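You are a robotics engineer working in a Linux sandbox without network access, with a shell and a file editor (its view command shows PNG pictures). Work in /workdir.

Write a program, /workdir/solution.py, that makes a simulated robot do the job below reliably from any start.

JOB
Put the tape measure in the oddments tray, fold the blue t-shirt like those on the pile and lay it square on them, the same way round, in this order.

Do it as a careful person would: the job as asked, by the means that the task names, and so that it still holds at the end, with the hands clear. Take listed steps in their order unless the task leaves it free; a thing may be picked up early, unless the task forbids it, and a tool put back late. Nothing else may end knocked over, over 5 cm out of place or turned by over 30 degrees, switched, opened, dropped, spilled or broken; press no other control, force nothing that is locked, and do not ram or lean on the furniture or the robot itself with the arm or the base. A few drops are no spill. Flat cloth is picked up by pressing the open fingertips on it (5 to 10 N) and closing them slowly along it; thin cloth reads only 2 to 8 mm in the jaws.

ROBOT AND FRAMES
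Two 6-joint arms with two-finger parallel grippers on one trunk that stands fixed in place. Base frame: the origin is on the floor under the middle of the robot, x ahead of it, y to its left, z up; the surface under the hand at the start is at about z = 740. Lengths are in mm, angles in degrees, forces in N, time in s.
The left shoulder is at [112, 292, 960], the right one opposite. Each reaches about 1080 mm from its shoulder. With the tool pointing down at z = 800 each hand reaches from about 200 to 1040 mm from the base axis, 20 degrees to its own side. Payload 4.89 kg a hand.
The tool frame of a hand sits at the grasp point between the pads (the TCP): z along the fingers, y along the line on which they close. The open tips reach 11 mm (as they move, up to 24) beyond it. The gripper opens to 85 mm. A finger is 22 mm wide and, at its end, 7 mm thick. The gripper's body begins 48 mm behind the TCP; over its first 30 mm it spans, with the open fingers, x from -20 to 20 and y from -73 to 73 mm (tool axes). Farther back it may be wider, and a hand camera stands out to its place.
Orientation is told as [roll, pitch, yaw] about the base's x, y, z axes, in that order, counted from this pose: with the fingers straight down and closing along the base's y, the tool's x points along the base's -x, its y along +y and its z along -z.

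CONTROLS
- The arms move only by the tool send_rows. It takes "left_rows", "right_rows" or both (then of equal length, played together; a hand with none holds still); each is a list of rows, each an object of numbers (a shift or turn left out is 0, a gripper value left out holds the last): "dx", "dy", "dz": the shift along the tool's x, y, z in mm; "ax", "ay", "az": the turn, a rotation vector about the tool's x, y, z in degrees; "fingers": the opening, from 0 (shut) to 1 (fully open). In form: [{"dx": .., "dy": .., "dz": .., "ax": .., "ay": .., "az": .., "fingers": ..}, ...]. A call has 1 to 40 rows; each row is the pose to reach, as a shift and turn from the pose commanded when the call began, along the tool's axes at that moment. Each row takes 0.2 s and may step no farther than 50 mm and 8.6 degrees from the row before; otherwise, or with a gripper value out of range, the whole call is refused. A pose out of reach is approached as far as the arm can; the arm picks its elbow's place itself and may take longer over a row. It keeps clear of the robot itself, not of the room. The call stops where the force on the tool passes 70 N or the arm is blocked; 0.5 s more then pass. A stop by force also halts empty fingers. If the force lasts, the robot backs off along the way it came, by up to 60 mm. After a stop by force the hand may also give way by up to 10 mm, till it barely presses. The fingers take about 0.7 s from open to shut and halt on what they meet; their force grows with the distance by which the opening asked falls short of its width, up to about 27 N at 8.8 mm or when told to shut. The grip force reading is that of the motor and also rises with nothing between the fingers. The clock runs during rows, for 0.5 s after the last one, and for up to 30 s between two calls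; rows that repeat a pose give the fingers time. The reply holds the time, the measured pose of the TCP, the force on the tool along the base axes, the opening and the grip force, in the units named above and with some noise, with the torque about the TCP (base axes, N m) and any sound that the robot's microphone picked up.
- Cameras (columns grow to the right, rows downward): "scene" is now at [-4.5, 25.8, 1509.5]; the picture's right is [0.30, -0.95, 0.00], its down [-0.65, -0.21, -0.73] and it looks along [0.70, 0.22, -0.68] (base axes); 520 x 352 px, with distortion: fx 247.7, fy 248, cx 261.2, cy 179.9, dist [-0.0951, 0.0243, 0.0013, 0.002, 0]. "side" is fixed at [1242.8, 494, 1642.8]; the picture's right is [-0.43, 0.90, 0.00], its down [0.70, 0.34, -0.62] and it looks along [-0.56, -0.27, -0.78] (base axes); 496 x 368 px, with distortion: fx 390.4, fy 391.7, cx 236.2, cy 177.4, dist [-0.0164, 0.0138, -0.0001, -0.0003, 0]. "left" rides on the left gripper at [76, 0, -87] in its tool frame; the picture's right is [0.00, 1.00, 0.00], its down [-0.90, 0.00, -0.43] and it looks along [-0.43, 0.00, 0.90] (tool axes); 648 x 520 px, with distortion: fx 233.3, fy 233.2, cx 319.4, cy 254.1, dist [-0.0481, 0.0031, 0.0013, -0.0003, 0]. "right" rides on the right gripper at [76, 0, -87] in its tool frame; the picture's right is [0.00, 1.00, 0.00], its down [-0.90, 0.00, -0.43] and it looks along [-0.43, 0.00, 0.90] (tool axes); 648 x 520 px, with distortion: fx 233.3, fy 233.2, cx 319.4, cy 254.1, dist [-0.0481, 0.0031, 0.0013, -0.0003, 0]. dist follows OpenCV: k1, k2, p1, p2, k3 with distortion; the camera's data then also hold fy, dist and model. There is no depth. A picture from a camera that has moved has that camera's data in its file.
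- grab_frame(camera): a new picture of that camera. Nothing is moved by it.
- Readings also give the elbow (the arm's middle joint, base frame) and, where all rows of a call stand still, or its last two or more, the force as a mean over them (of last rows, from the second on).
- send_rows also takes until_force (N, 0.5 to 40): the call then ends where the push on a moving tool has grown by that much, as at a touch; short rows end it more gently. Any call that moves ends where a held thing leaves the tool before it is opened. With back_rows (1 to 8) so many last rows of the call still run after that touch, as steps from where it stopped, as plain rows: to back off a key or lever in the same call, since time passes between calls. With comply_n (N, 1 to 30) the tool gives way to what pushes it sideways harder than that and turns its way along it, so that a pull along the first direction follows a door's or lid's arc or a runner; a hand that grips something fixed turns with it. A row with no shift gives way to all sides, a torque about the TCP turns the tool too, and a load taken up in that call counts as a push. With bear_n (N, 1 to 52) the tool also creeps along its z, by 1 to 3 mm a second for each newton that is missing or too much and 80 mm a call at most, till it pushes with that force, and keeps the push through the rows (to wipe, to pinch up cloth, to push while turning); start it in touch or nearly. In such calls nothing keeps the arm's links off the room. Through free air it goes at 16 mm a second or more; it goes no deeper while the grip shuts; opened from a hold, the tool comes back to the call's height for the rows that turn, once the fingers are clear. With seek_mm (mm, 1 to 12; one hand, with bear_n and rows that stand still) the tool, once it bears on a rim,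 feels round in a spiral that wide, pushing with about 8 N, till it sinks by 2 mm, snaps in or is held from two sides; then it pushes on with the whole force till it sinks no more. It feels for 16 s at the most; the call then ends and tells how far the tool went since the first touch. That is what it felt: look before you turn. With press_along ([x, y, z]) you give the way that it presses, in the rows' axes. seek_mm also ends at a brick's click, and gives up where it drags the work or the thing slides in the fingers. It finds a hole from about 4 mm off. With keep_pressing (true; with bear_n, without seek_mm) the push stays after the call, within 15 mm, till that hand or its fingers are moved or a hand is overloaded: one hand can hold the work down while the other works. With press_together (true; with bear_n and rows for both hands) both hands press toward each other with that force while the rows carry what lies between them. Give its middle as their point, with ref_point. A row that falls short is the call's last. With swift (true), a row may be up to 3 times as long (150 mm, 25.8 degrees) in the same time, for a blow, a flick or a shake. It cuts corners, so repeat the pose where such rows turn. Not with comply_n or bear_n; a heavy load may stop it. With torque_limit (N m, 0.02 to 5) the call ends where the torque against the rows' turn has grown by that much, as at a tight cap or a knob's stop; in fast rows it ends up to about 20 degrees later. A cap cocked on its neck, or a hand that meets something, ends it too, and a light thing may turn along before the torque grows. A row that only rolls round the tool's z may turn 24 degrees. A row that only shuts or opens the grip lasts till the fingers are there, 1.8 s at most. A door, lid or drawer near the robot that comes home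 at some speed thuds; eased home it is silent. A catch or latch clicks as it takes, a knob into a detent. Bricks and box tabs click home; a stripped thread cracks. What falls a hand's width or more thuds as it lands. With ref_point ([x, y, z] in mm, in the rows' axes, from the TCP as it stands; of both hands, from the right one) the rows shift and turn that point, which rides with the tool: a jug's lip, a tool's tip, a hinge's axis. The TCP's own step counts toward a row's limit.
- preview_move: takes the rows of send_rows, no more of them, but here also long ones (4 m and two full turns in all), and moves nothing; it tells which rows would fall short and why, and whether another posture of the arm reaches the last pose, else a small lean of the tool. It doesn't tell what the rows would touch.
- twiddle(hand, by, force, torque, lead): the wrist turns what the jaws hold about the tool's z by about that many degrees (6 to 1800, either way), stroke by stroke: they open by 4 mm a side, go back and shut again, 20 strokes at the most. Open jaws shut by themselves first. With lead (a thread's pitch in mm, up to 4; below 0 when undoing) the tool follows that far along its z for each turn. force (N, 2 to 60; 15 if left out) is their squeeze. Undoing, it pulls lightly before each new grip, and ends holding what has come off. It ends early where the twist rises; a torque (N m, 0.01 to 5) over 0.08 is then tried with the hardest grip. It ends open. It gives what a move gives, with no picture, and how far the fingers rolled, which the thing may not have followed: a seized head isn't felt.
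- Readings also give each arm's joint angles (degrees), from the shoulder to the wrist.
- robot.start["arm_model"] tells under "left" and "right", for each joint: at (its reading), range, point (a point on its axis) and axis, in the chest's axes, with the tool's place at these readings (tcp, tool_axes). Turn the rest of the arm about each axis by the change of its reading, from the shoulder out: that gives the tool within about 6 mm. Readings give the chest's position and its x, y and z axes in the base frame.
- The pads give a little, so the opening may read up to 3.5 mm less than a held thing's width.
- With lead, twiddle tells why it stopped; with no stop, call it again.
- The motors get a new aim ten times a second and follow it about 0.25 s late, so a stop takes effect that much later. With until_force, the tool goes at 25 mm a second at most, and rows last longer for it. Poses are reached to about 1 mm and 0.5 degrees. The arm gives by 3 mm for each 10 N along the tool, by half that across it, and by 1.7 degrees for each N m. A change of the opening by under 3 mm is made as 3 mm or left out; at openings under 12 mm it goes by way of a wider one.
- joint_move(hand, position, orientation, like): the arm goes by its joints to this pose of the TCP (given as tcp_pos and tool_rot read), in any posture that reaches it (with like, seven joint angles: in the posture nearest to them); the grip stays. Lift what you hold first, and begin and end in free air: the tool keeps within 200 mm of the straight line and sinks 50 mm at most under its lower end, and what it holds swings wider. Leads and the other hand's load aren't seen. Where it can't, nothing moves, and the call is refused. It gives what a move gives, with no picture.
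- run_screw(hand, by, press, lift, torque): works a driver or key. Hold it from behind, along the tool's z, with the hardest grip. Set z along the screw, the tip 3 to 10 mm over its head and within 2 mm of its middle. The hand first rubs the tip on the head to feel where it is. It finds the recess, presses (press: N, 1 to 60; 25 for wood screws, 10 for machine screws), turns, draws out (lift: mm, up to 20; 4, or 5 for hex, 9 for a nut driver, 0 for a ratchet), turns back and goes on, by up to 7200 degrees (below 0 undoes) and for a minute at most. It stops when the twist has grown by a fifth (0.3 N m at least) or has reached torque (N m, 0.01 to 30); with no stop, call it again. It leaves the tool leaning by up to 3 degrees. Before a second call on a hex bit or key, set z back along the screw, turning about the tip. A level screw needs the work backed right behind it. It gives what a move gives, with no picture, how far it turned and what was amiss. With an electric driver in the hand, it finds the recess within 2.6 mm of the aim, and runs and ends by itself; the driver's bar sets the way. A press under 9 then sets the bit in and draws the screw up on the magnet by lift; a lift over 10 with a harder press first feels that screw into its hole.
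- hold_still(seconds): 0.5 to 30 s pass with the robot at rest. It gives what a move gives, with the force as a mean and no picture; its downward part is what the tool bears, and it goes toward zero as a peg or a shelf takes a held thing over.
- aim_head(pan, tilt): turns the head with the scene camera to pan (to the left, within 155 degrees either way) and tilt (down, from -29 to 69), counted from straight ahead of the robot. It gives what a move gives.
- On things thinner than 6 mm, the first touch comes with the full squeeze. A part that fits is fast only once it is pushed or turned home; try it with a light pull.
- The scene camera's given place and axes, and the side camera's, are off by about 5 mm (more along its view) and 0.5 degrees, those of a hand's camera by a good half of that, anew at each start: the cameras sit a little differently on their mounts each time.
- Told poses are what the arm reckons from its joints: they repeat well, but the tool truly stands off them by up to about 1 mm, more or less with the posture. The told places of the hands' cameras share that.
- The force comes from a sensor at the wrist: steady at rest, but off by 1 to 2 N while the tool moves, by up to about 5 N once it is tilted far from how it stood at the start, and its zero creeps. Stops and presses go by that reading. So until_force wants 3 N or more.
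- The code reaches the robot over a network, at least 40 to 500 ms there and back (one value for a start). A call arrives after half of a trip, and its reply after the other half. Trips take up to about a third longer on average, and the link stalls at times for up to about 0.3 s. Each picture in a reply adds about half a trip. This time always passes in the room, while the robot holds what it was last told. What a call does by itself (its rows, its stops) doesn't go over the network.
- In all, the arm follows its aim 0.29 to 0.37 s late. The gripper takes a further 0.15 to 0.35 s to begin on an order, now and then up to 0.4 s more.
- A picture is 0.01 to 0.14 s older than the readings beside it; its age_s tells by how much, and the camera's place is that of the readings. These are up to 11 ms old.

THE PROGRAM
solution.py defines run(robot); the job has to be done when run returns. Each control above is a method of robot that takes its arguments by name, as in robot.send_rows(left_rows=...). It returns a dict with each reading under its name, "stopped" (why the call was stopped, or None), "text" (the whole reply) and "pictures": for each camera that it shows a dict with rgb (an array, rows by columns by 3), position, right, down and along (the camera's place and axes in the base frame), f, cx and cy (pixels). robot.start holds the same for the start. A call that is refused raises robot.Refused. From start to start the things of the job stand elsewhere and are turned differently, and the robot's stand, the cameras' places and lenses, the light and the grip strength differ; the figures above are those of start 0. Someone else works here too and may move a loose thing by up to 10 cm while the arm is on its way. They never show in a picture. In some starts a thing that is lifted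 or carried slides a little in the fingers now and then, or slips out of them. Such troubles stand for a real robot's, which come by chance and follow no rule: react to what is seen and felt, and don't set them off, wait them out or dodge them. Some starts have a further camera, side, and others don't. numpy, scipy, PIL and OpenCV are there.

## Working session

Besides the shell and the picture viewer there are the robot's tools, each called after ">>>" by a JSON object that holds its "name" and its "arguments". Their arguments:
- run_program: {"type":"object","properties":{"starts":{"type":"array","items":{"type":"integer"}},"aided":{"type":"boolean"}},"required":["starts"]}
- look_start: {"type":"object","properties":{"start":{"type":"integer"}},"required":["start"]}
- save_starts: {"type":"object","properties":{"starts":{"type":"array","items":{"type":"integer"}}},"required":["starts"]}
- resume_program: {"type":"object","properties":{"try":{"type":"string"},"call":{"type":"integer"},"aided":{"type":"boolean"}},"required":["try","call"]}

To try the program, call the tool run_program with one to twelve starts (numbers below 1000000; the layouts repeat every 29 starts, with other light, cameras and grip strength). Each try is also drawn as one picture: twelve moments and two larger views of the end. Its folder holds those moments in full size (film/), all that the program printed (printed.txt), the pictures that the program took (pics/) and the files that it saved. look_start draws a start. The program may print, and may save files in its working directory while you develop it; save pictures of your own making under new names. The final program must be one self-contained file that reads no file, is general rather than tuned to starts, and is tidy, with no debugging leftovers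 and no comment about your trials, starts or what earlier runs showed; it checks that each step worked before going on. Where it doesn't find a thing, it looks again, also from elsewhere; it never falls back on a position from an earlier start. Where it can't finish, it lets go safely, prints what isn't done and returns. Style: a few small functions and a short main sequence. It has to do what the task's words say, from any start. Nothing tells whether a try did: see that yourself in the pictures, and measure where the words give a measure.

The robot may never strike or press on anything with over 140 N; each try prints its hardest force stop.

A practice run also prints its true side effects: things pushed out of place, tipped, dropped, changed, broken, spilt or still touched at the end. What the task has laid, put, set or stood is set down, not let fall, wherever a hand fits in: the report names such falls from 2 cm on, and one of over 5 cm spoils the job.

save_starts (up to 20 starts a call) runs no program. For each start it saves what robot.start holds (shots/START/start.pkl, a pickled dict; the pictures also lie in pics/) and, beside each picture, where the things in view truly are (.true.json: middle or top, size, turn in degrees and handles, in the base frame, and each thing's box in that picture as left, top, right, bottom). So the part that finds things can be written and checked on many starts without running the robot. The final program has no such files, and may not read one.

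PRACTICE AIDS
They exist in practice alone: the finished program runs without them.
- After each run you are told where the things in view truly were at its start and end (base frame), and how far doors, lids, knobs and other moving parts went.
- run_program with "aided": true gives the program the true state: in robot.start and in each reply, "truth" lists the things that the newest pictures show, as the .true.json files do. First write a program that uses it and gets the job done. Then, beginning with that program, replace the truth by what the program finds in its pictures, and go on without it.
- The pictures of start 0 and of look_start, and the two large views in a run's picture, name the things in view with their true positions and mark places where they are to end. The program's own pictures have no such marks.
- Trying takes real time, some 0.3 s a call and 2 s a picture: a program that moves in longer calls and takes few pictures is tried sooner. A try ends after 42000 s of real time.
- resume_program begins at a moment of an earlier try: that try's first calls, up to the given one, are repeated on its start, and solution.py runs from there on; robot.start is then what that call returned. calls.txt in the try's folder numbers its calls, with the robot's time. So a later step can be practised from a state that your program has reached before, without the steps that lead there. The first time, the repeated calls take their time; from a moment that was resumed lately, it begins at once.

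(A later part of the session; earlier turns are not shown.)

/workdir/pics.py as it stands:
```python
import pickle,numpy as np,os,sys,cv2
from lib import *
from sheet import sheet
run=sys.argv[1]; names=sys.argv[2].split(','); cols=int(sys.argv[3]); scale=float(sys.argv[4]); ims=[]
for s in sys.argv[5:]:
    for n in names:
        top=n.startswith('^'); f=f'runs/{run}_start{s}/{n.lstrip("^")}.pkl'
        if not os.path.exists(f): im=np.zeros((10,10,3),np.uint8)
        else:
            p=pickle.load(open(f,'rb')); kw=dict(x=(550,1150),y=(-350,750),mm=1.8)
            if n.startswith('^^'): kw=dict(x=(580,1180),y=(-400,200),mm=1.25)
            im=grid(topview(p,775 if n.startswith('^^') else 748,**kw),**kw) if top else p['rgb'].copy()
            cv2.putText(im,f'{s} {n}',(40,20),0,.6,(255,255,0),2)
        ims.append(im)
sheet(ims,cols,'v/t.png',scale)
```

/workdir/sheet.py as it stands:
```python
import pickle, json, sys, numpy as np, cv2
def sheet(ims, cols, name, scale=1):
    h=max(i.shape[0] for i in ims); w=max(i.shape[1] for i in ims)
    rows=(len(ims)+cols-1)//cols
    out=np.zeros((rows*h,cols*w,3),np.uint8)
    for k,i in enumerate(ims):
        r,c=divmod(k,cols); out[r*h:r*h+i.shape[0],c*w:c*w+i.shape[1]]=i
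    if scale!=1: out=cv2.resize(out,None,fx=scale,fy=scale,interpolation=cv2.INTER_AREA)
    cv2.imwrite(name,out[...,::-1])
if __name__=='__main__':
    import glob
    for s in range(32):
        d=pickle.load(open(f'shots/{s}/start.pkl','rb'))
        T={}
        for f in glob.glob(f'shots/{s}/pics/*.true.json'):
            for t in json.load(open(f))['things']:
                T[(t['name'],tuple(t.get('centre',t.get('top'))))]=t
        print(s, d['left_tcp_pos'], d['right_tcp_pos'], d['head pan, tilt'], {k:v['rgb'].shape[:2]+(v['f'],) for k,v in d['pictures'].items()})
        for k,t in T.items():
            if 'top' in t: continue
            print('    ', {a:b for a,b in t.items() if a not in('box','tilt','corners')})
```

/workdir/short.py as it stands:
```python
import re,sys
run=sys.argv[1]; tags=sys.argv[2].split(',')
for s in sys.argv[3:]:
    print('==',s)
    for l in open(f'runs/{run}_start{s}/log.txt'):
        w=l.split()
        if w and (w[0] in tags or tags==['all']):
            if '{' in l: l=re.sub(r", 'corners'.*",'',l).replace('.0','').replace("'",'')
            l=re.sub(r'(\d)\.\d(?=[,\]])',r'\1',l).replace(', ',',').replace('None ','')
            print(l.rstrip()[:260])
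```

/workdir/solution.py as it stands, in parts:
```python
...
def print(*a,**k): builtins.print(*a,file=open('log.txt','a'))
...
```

View /workdir/v/t1.png

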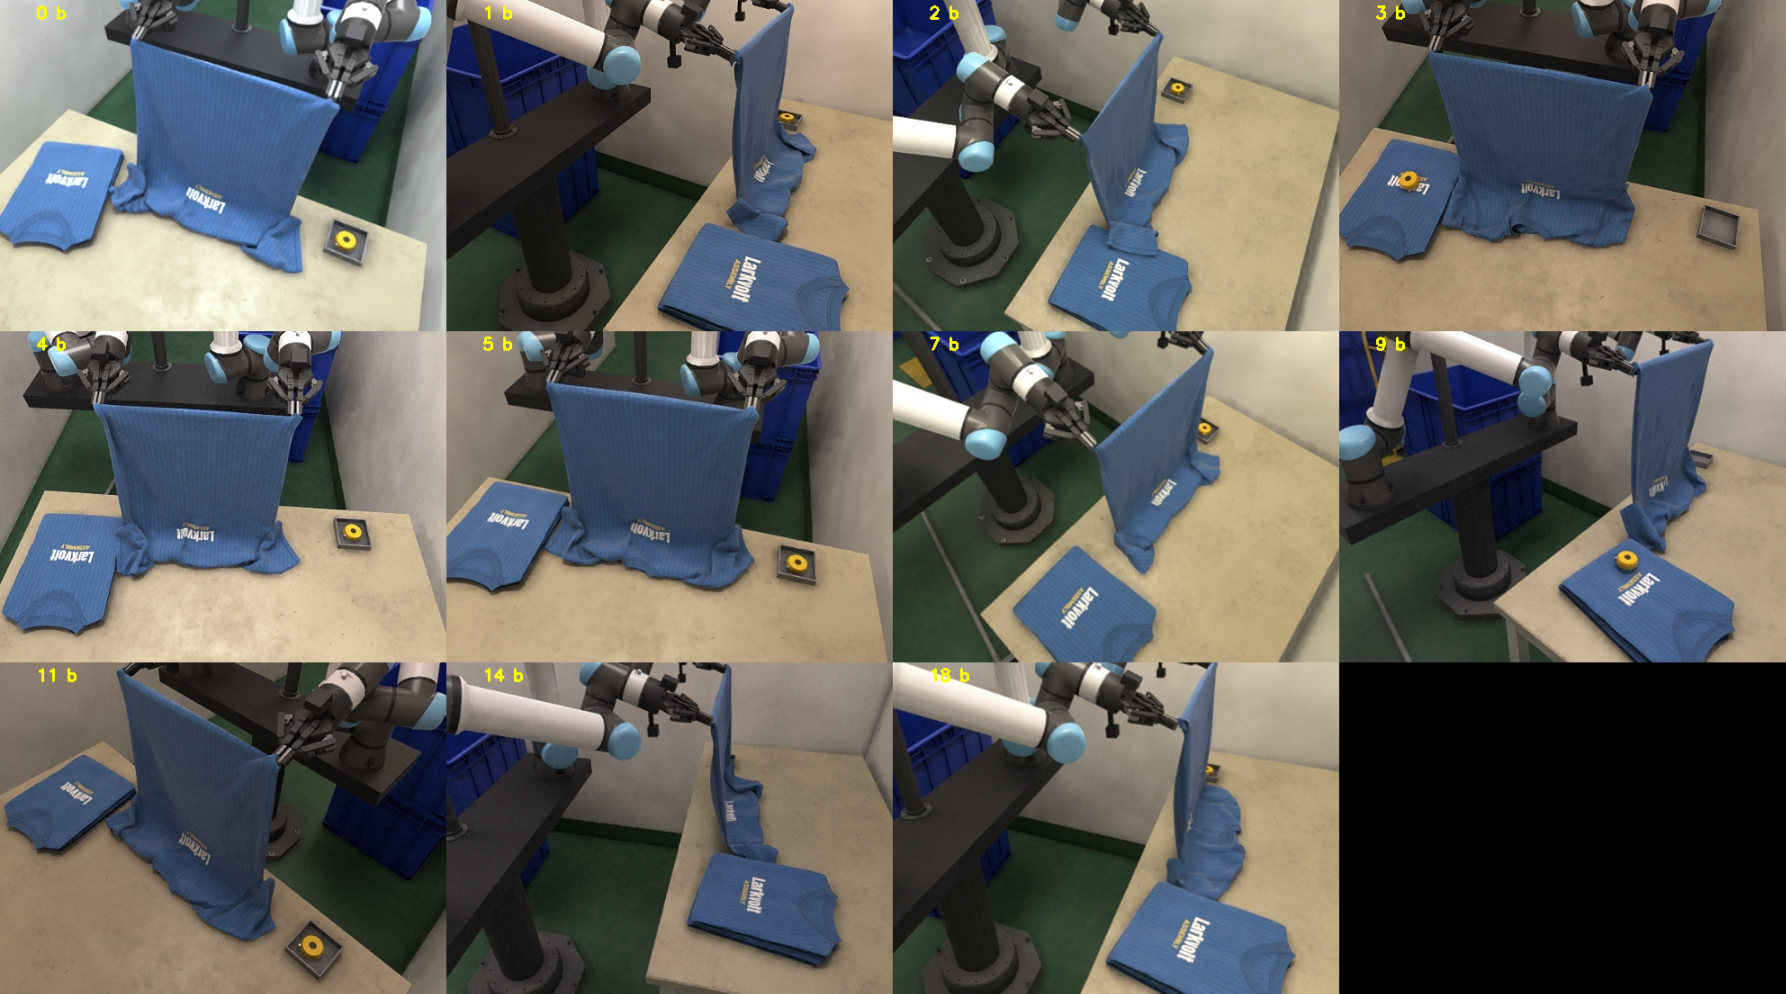

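View /workdir/v/t.png

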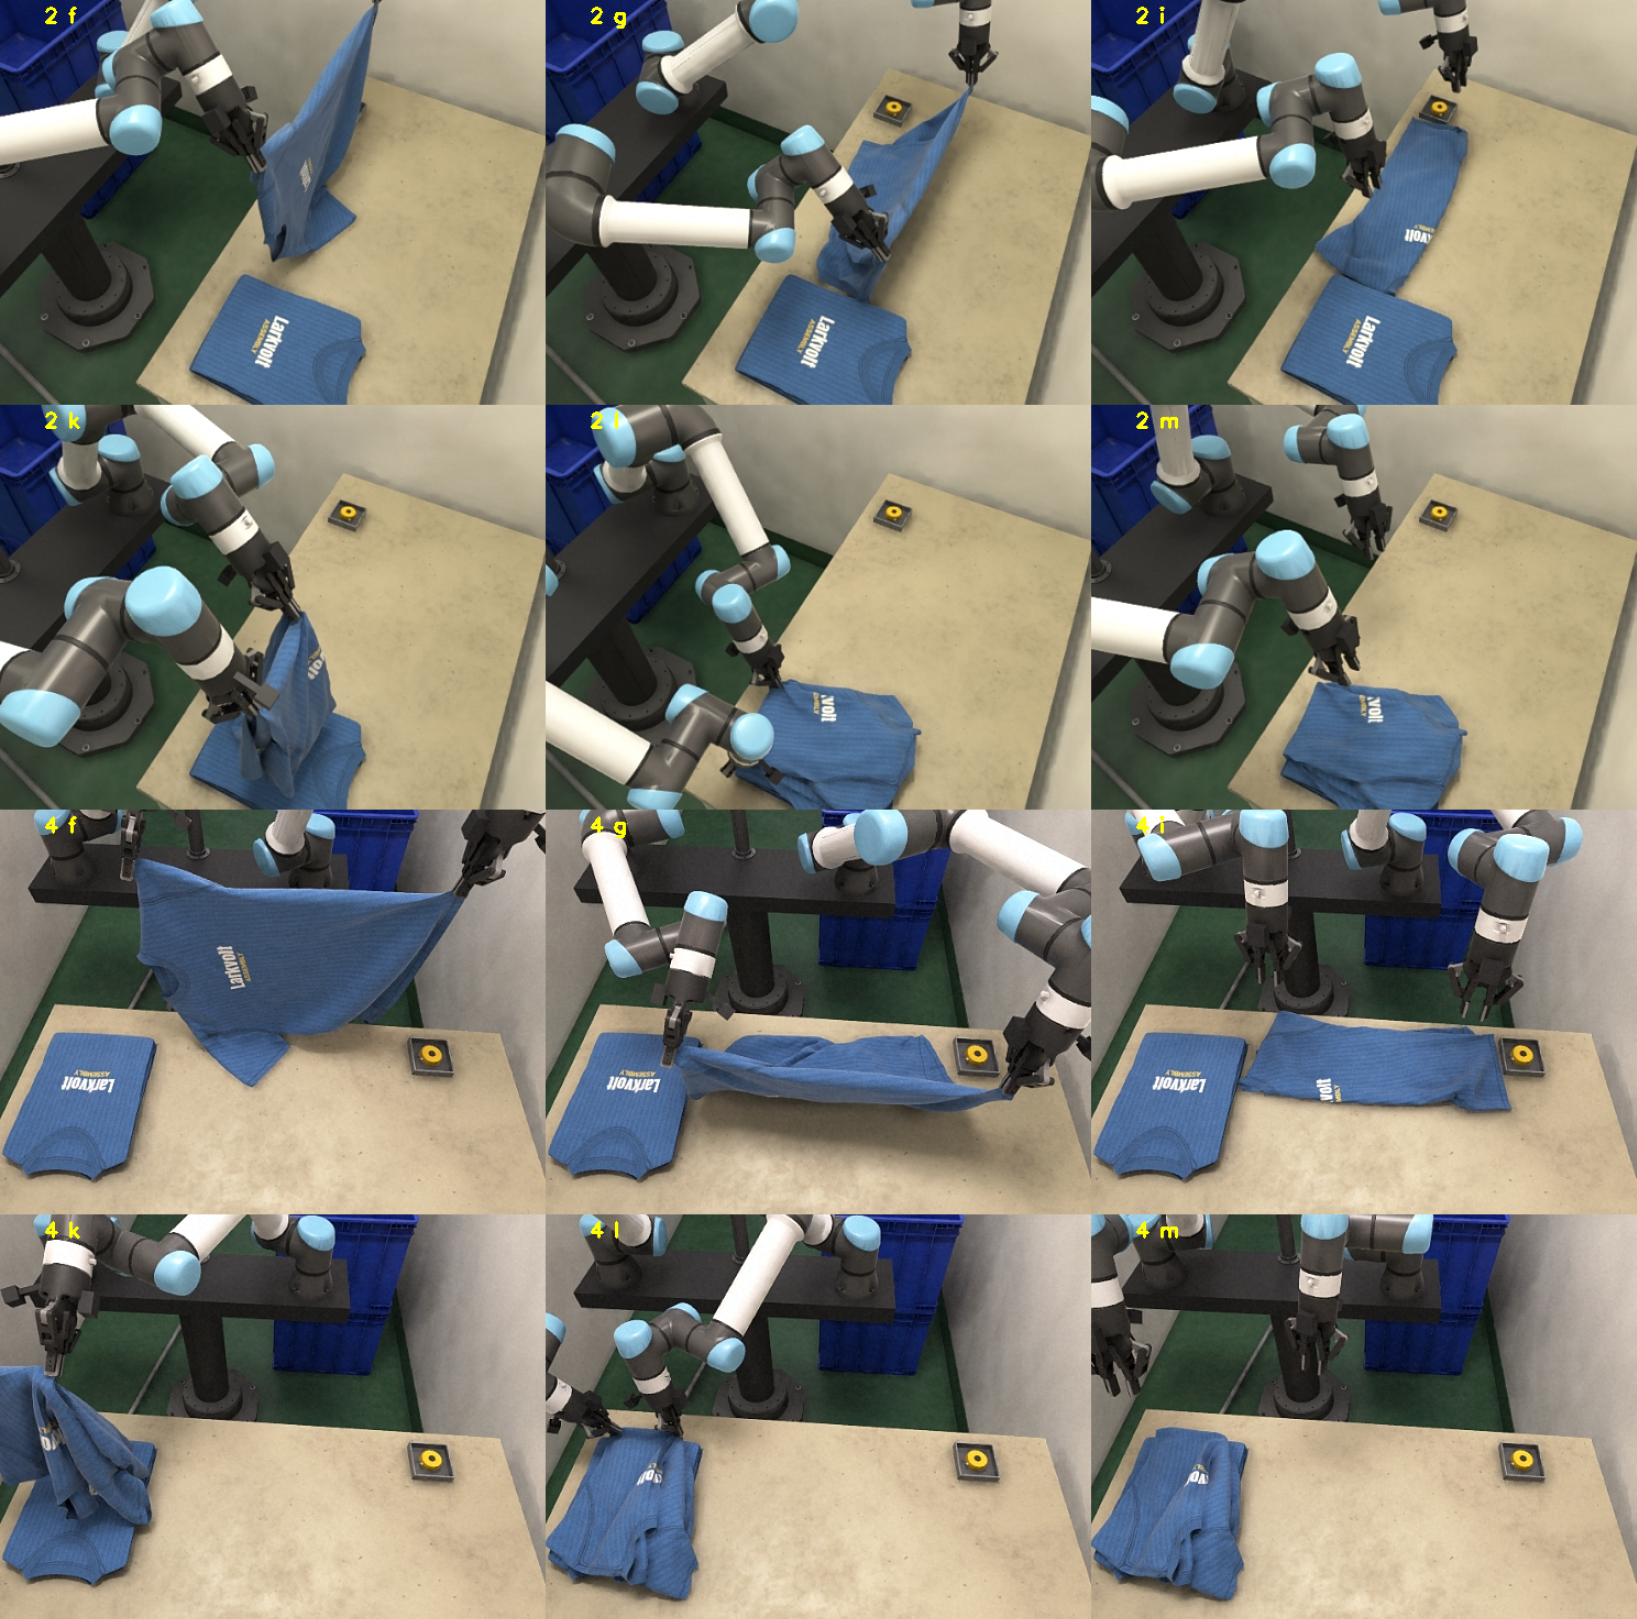

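```bash
cd /workdir; python3 pics.py 006 f_scene,^i_left,j_scene,k_scene,^^m_right,m_left 3 1 2 4;  python3 short.py 006 c,f,g,i,k,l,m,strip,half 2 4 | cut -c1-200; python3 short.py 006 tape,grip,set 0 3 9 | cut -c1-220;  python3 short.py 006 pinch,line 3 8 9 11 14 18 | cut -c1-250
```

```text
== 2
    c {own_corners: [[615,507,742],[621,41,742],[911,59,781],[813,569,741]],neck: [753,258,742],top_z: 815,lies_open: 0.38
    f {own_corners: [[734,608,884],[715,626,1083],[721,50,1177],[881,335,743]],neck: [755,64,915],top_z: 1233,lies_open: 0.21
half t=76.7 l [914,671,1034] [15,-9,-93] F[0,-0,0] gap 2.0 g29.7 | r [904,64,1027] [50,-15,-90] F[-0,1,0] gap 2.0 g30.1
    g {own_corners: [[809,621,742],[892,642,880],[907,67,970],[883,334,741]],neck: [826,73,742],top_z: 1025,lies_open: 0.38
strip t=80.6 l [634,669,778] [15,-9,-92] F[1,-0,0] gap 2.0 g29.6 | r [632,65,818] [15,-18,-79] F[0,0,0] gap 2.0 g30.0
    i {own_corners: [[775,621,742],[765,636,756],[628,96,741],[860,329,741]],neck: [786,66,742],top_z: 779,lies_open: 0.4
strip 648.0 864.0 401.4348511417875
    k {own_corners: [[790,31,825],[823,-173,927],[897,-187,883],[831,79,838]],neck: [903,-9,850],top_z: 1210,lies_open: 0.14
    l {own_corners: [[857,-2,781],[931,-192,790],[1018,-172,780],[955,102,741]],neck: [1042,3,795],top_z: 844,lies_open: 0.31
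    m {own_corners: [[857,-2,781],[931,-192,790],[1018,-172,780],[955,102,741]],neck: [1043,3,794],top_z: 844,lies_open: 0.31
== 4
    c {own_corners: [[620,499,742],[621,45,742],[895,56,741],[814,557,741]],neck: [743,250,742],top_z: 799,lies_open: 0.36
    f {own_corners: [[631,615,843],[628,641,1125],[616,63,1171],[807,263,741]],neck: [646,44,944],top_z: 1247,lies_open: 0.22
half t=81.7 l [925,671,1047] [18,-9,-92] F[-0,-0,-1] gap 2.0 g28.2 | r [912,66,1037] [56,-14,-91] F[-2,4,-1] gap 1.7 g27.5
    g {own_corners: [[727,657,742],[908,660,933],[896,83,968],[821,258,741]],neck: [837,57,767],top_z: 1042,lies_open: 0.45
strip t=85.8 l [633,671,777] [15,-9,-92] F[-0,-0,-0] gap 2.0 g27.2 | r [632,70,778] [15,-18,-80] F[-0,1,-0] gap 1.7 g27.8
    i {own_corners: [[694,660,742],[732,657,743],[652,91,741],[795,257,741]],neck: [803,48,742],top_z: 790,lies_open: 0.41
strip 648.0 852.0 406.8050323064729
    k {own_corners: [[816,37,791],[830,-124,932],[865,-206,886],[927,33,775]],neck: [922,-45,827],top_z: 1195,lies_open: 0.11
    l {own_corners: [[1000,25,753],[930,-112,795],[1013,-192,781],[1078,41,744]],neck: [1065,-25,793],top_z: 853,lies_open: 0.29
    m {own_corners: [[1000,26,753],[932,-113,795],[1013,-192,781],[1078,41,743]],neck: [1067,-26,791],top_z: 853,lies_open: 0.29
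== 0
tape [ 860.2 -168.5  779. ] [ 866.5 -170.1  779. ]
grip t=14.3 l [860,-165,807] [-0,-20,-36] F[-0,-0,0] gap 53.5 g26.8 | r [635,-329,1123] [-0,-10,-0] F[-0,0,-0] gap 85.3 g0.2
set t=21.5 stopped in row 4 (left hand): the force on the tool changed by as much as was asked; the commanded pose now lies on the row's line,as far along as the tool got l [696,631,772] [0,-20,45] F[-0,-0,1] gap 53.5 g2
== 3
tape [ 789.  -105.5  779. ] [ 789.1 -108.7  779. ]
grip t=14.9 l [789,-108,805] [-0,-0,-35] F[1,0,0] gap 53.6 g25.6 | r [635,-329,1124] [-0,-10,0] F[0,0,-0] gap 85.2 g0.0
set t=49.5 l [699,694,765] [-0,0,45] F[0,-0,-0] gap 0.0 g20.0 | r [635,-329,1124] [-0,-10,0] F[0,0,-0] gap 85.2 g0.0
== 9
tape [ 894.9 -168.6  779. ] [ 897.1 -168.8  779. ]
grip t=11.2 l [672,419,1152] [-0,-17,0] F[-0,-0,0] gap 85.1 g0.0 | r [896,-168,804] [0,-0,16] F[-0,-0,0] gap 53.1 g20.6
set t=15.1 stopped in row 4 (right hand): the force on the tool changed by as much as was asked; the commanded pose now lies on the row's line,as far along as the tool got l [672,419,1152] [-0,-17,0] F[-1,-0,0] gap 85.1 
tape [829.7 -99.4 779. ] [831.8 -99.1 779. ]
grip t=32.4 l [830,-99,820] [0,-5,-34] F[-3,-2,24] gap 0.0 g11.2 | r [636,-331,1123] [0,-10,0] F[-0,-0,0] gap 66.7 g0.0
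set t=62.8 stopped in row 32 (left hand): the force on the tool changed by as much as was asked; the commanded pose now lies on the row's line,as far along as the tool got l [758,590,787] [-0,-5,40] F[-1,-0,2] gap 0.0 g1
== 3
pinch t=68.1 l [774,523,766] [-0,0,-10] F[-0,-0,6] gap 4.4 g6.8 | r [861,125,767] [-0,-13,38] F[0,0,5] gap 2.4 g25.3
pinch t=96.8 l [625,129,766] [0,-10,0] F[-0,-0,6] gap 2.0 g26.1 | r [874,112,767] [-0,-15,15] F[-1,-0,5] gap 4.4 g4.5
line t=102.4 l [661,612,1240] [0,-9,-90] F[0,-0,-0] gap 2.0 g25.9 | r [650,45,1237] [19,-15,-80] F[0,0,-1] gap 4.0 g3.0
pinch t=124.5 l [812,391,921] [-0,-11,-2] F[0,-0,0] gap 0.0 g20.3 | r [698,278,922] [3,-19,11] F[0,0,0] gap 0.0 g21.4
== 8
pinch t=44.8 l [819,527,766] [0,0,-33] F[0,-1,5] gap 5.1 g4.9 | r [776,121,766] [0,-0,16] F[-0,0,5] gap 5.1 g4.4
== 9
pinch t=75.7 l [851,457,766] [-0,-0,-29] F[0,-0,5] gap 4.4 g20.9 | r [835,52,767] [0,0,18] F[0,-0,6] gap 4.4 g21.0
pinch t=103.4 l [668,120,768] [-0,-10,0] F[-1,0,5] gap 3.2 g2.5 | r [885,112,770] [0,-18,14] F[-2,0,5] gap 6.0 g3.5
line t=108.7 l [712,554,1243] [0,-9,-90] F[0,-0,-0] gap 0.0 g17.0 | r [703,-6,1237] [20,-18,-81] F[0,-1,-1] gap 3.7 g21.6
pinch t=130.1 l [940,305,766] [-0,-9,0] F[-1,-0,0] gap 0.0 g17.1 | r [703,303,766] [3,-12,19] F[-0,-0,2] gap 0.0 g17.2
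== 11
pinch t=38.1 l [861,554,766] [-0,-0,-44] F[-1,-0,5] gap 4.0 g29.6 | r [742,163,766] [0,-0,7] F[1,-0,6] gap 4.3 g4.4
pinch t=66.5 l [630,106,767] [0,-10,-0] F[-2,0,7] gap 4.3 g9.4 | r [820,132,770] [0,-7,14] F[0,-0,6] gap 4.0 g5.1
line t=69.1 stopped in row 9 (right hand): the held thing left the tool; the commanded pose is now the measured one l [550,237,982] [0,-10,-22] F[-0,-0,-0] gap 4.3 g8.7 | r [836,85,982] [6,-20,-8] F[1,-0,0] gap 0.0 g24.8
pinch t=88.4 l [770,657,1010] [-0,-15,-7] F[-1,-0,0] gap 0.0 g23.0 | r [732,331,1028] [13,-64,-16] F[-0,-0,3] gap 0.0 g24.5
== 14
pinch t=40.5 l [852,590,766] [0,-0,-35] F[-0,0,5] gap 4.8 g4.5 | r [798,179,767] [0,-9,15] F[0,1,6] gap 2.9 g9.5
pinch t=68.7 l [647,216,767] [0,-10,0] F[-0,0,6] gap 3.8 g4.3 | r [848,223,769] [0,-31,14] F[-0,1,6] gap 6.4 g7.3
line t=70.8 l [646,216,788] [0,-9,0] F[-0,0,-0] gap 3.8 g3.9 | r [839,223,803] [-0,-31,15] F[0,0,-0] gap 4.8 g20.6
pinch t=87.2 l [744,418,994] [4,-12,-52] F[-0,0,0] gap 0.0 g16.2 | r [762,309,977] [48,-42,-63] F[1,0,-1] gap 0.0 g15.4
== 18
pinch t=45.2 l [747,455,766] [0,-0,-20] F[-0,-0,6] gap 4.8 g4.4 | r [761,44,766] [0,-0,31] F[-1,-0,6] gap 1.5 g43.5
pinch t=76.8 l [625,147,767] [0,-10,0] F[-1,1,6] gap 2.0 g10.0 | r [854,112,770] [0,-10,14] F[-1,0,6] gap 2.0 g43.5
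line t=80.4 stopped in row 10 (left hand): the held thing left the tool; the commanded pose is now the measured one l [519,282,1048] [-0,-9,-33] F[-0,0,-0] gap 0.0 g0.0 | r [851,42,1046] [8,-24,-20] F[-1,0,-1] gap 1.5 g43.8
pinch t=107.0 l [906,473,812] [-0,-10,-89] F[0,0,0] gap 0.0 g35.4 | r [637,459,834] [-10,-35,80] F[-0,3,0] gap 0.0 g36.0
```

View /workdir/v/t.png

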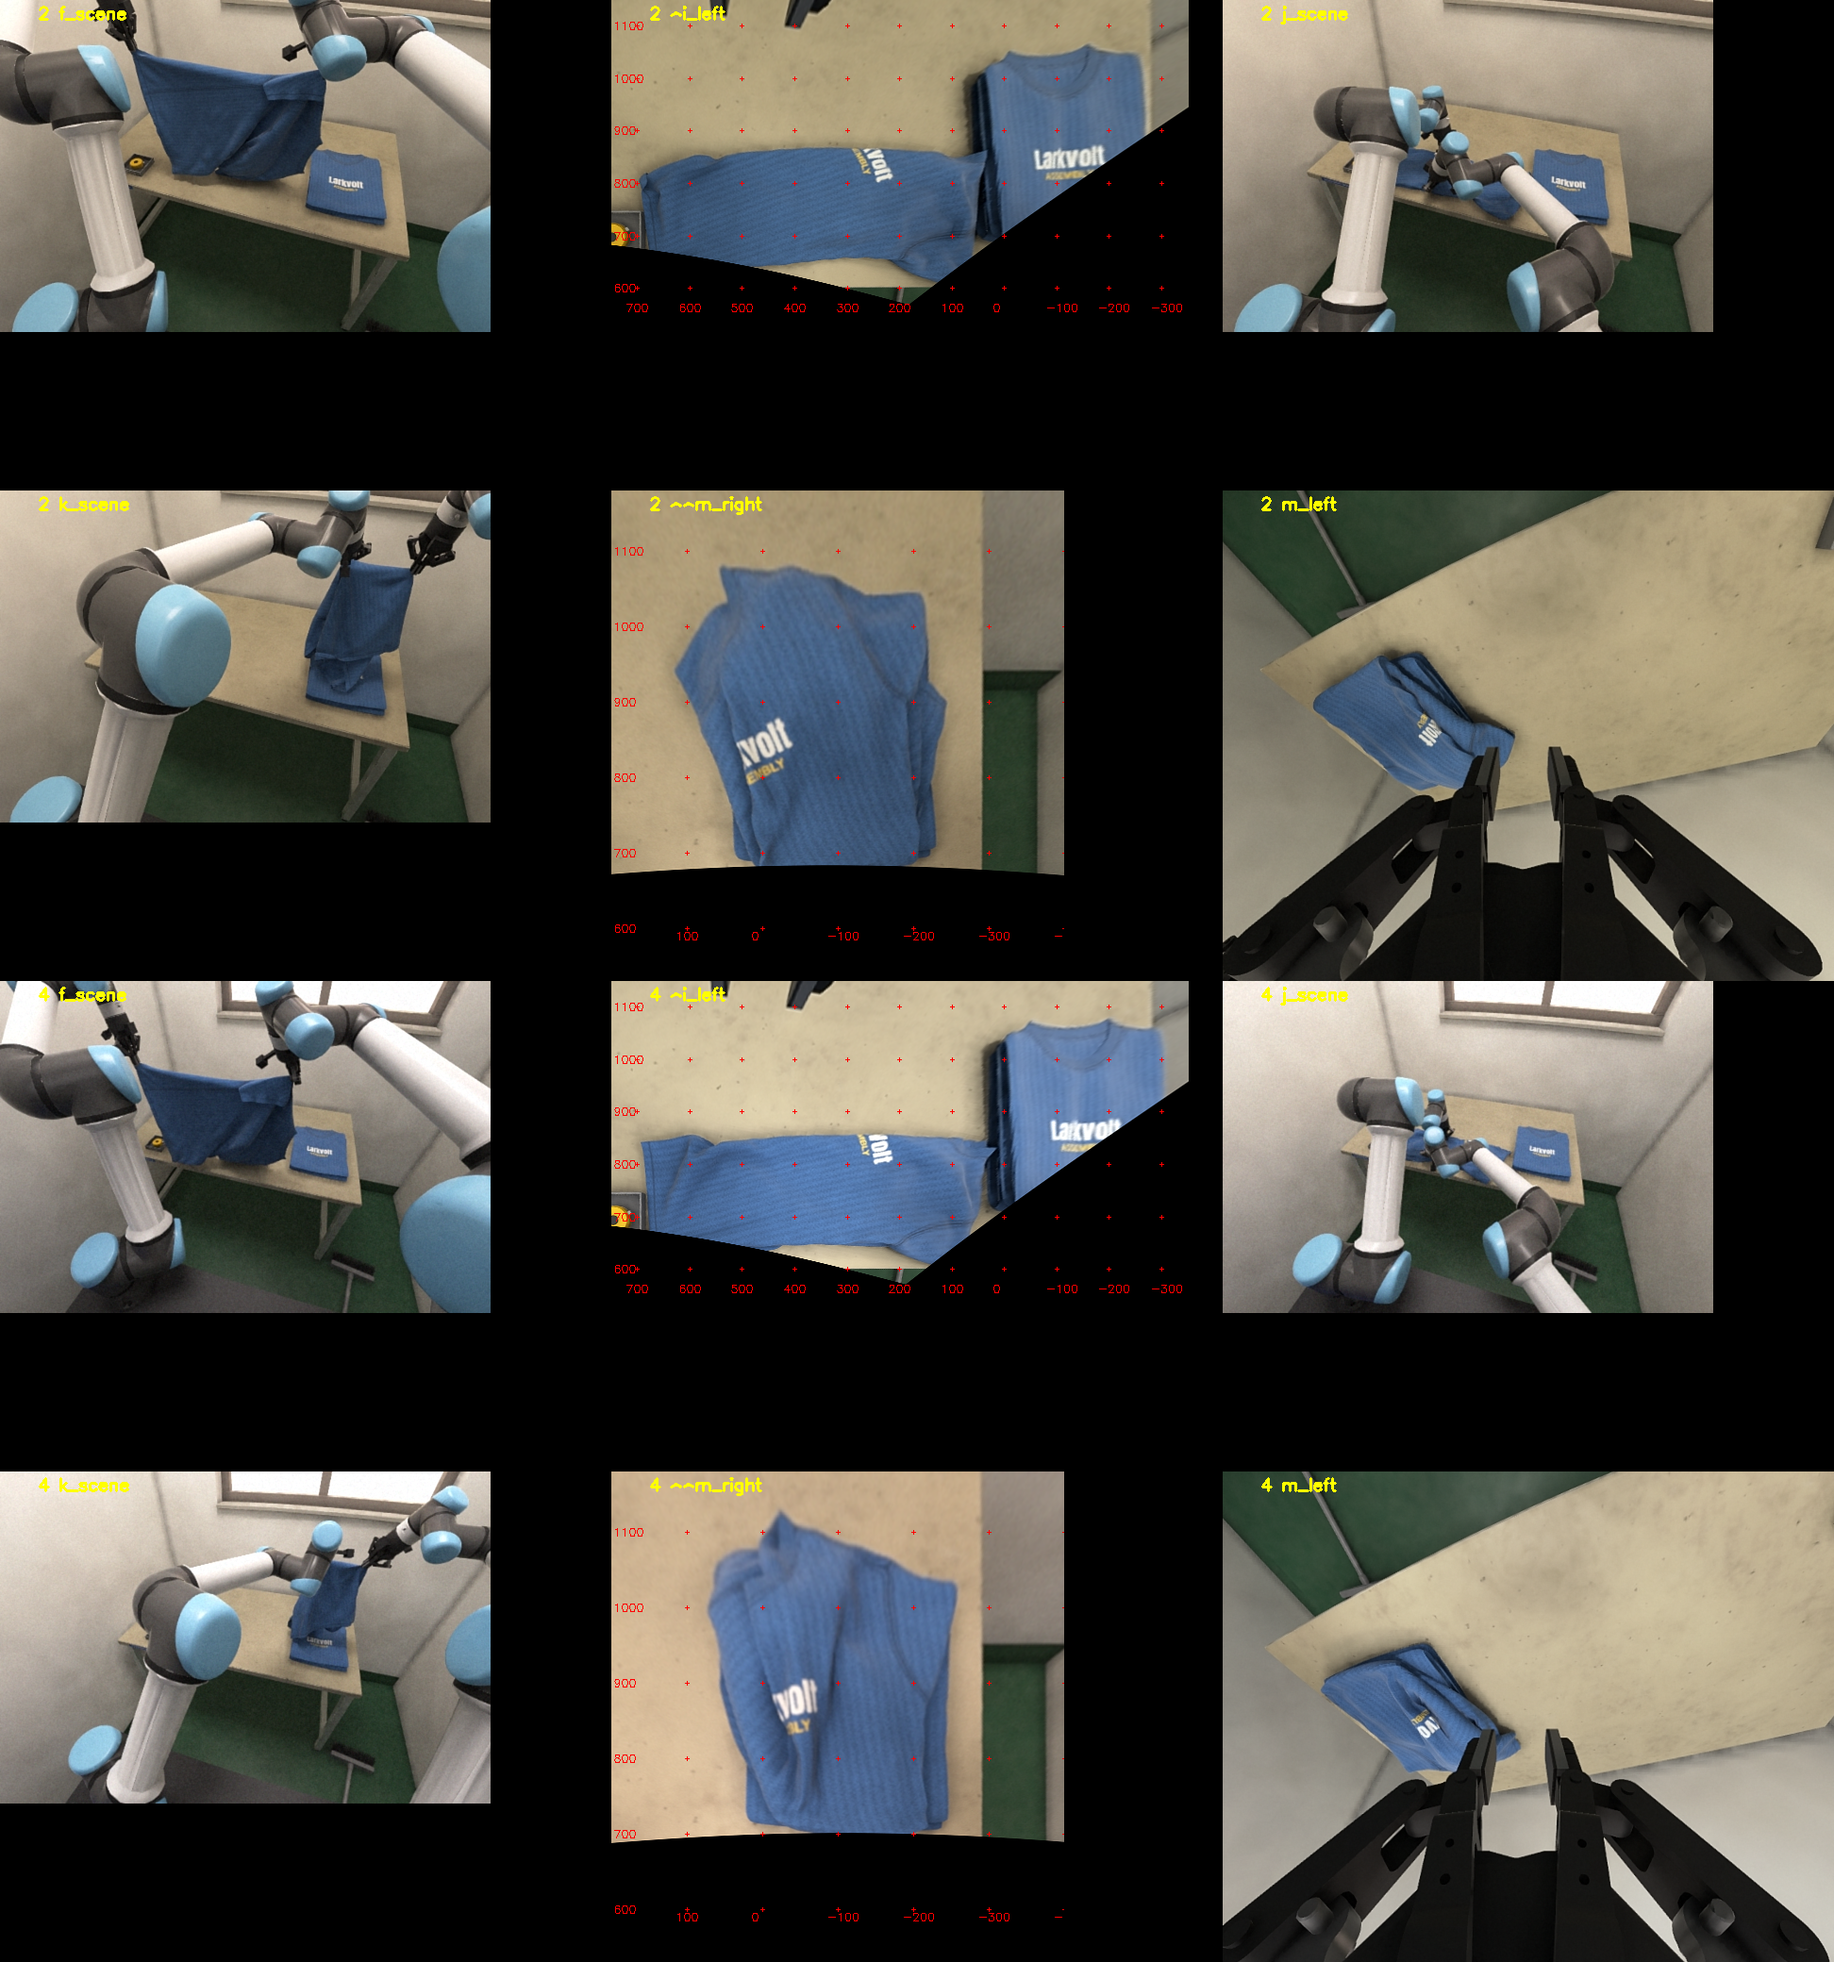

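```bash
cd /workdir; python3 - <<'E'
import pickle,numpy as np,cv2
from sheet import sheet
L=lambda f: pickle.load(open(f'runs/{f}.pkl','rb'))['rgb']
ims=[L('005_start7/e_right'),L('005_start0/e_right'),L('006_start4/e_right'),L('006_start2/e_right')]
ims=[cv2.resize(i[:400,60:590],None,fx=1.7,fy=1.7,interpolation=cv2.INTER_CUBIC) for i in ims]
sheet(ims,2,'v/t.png')
E
python3 -c "import mujoco; print(mujoco.__version__)"; nproc; free -g; lscpu | grep -i "model name\|mhz\|flags" | cut -c1-300; pip list 2>/dev/null | head -60
```

```text
3.10.0
2
               total        used        free      shared  buff/cache   available
Mem:               3           0           3           0           0           3
Swap:              0           0           0bash: lscpu: command not found
```

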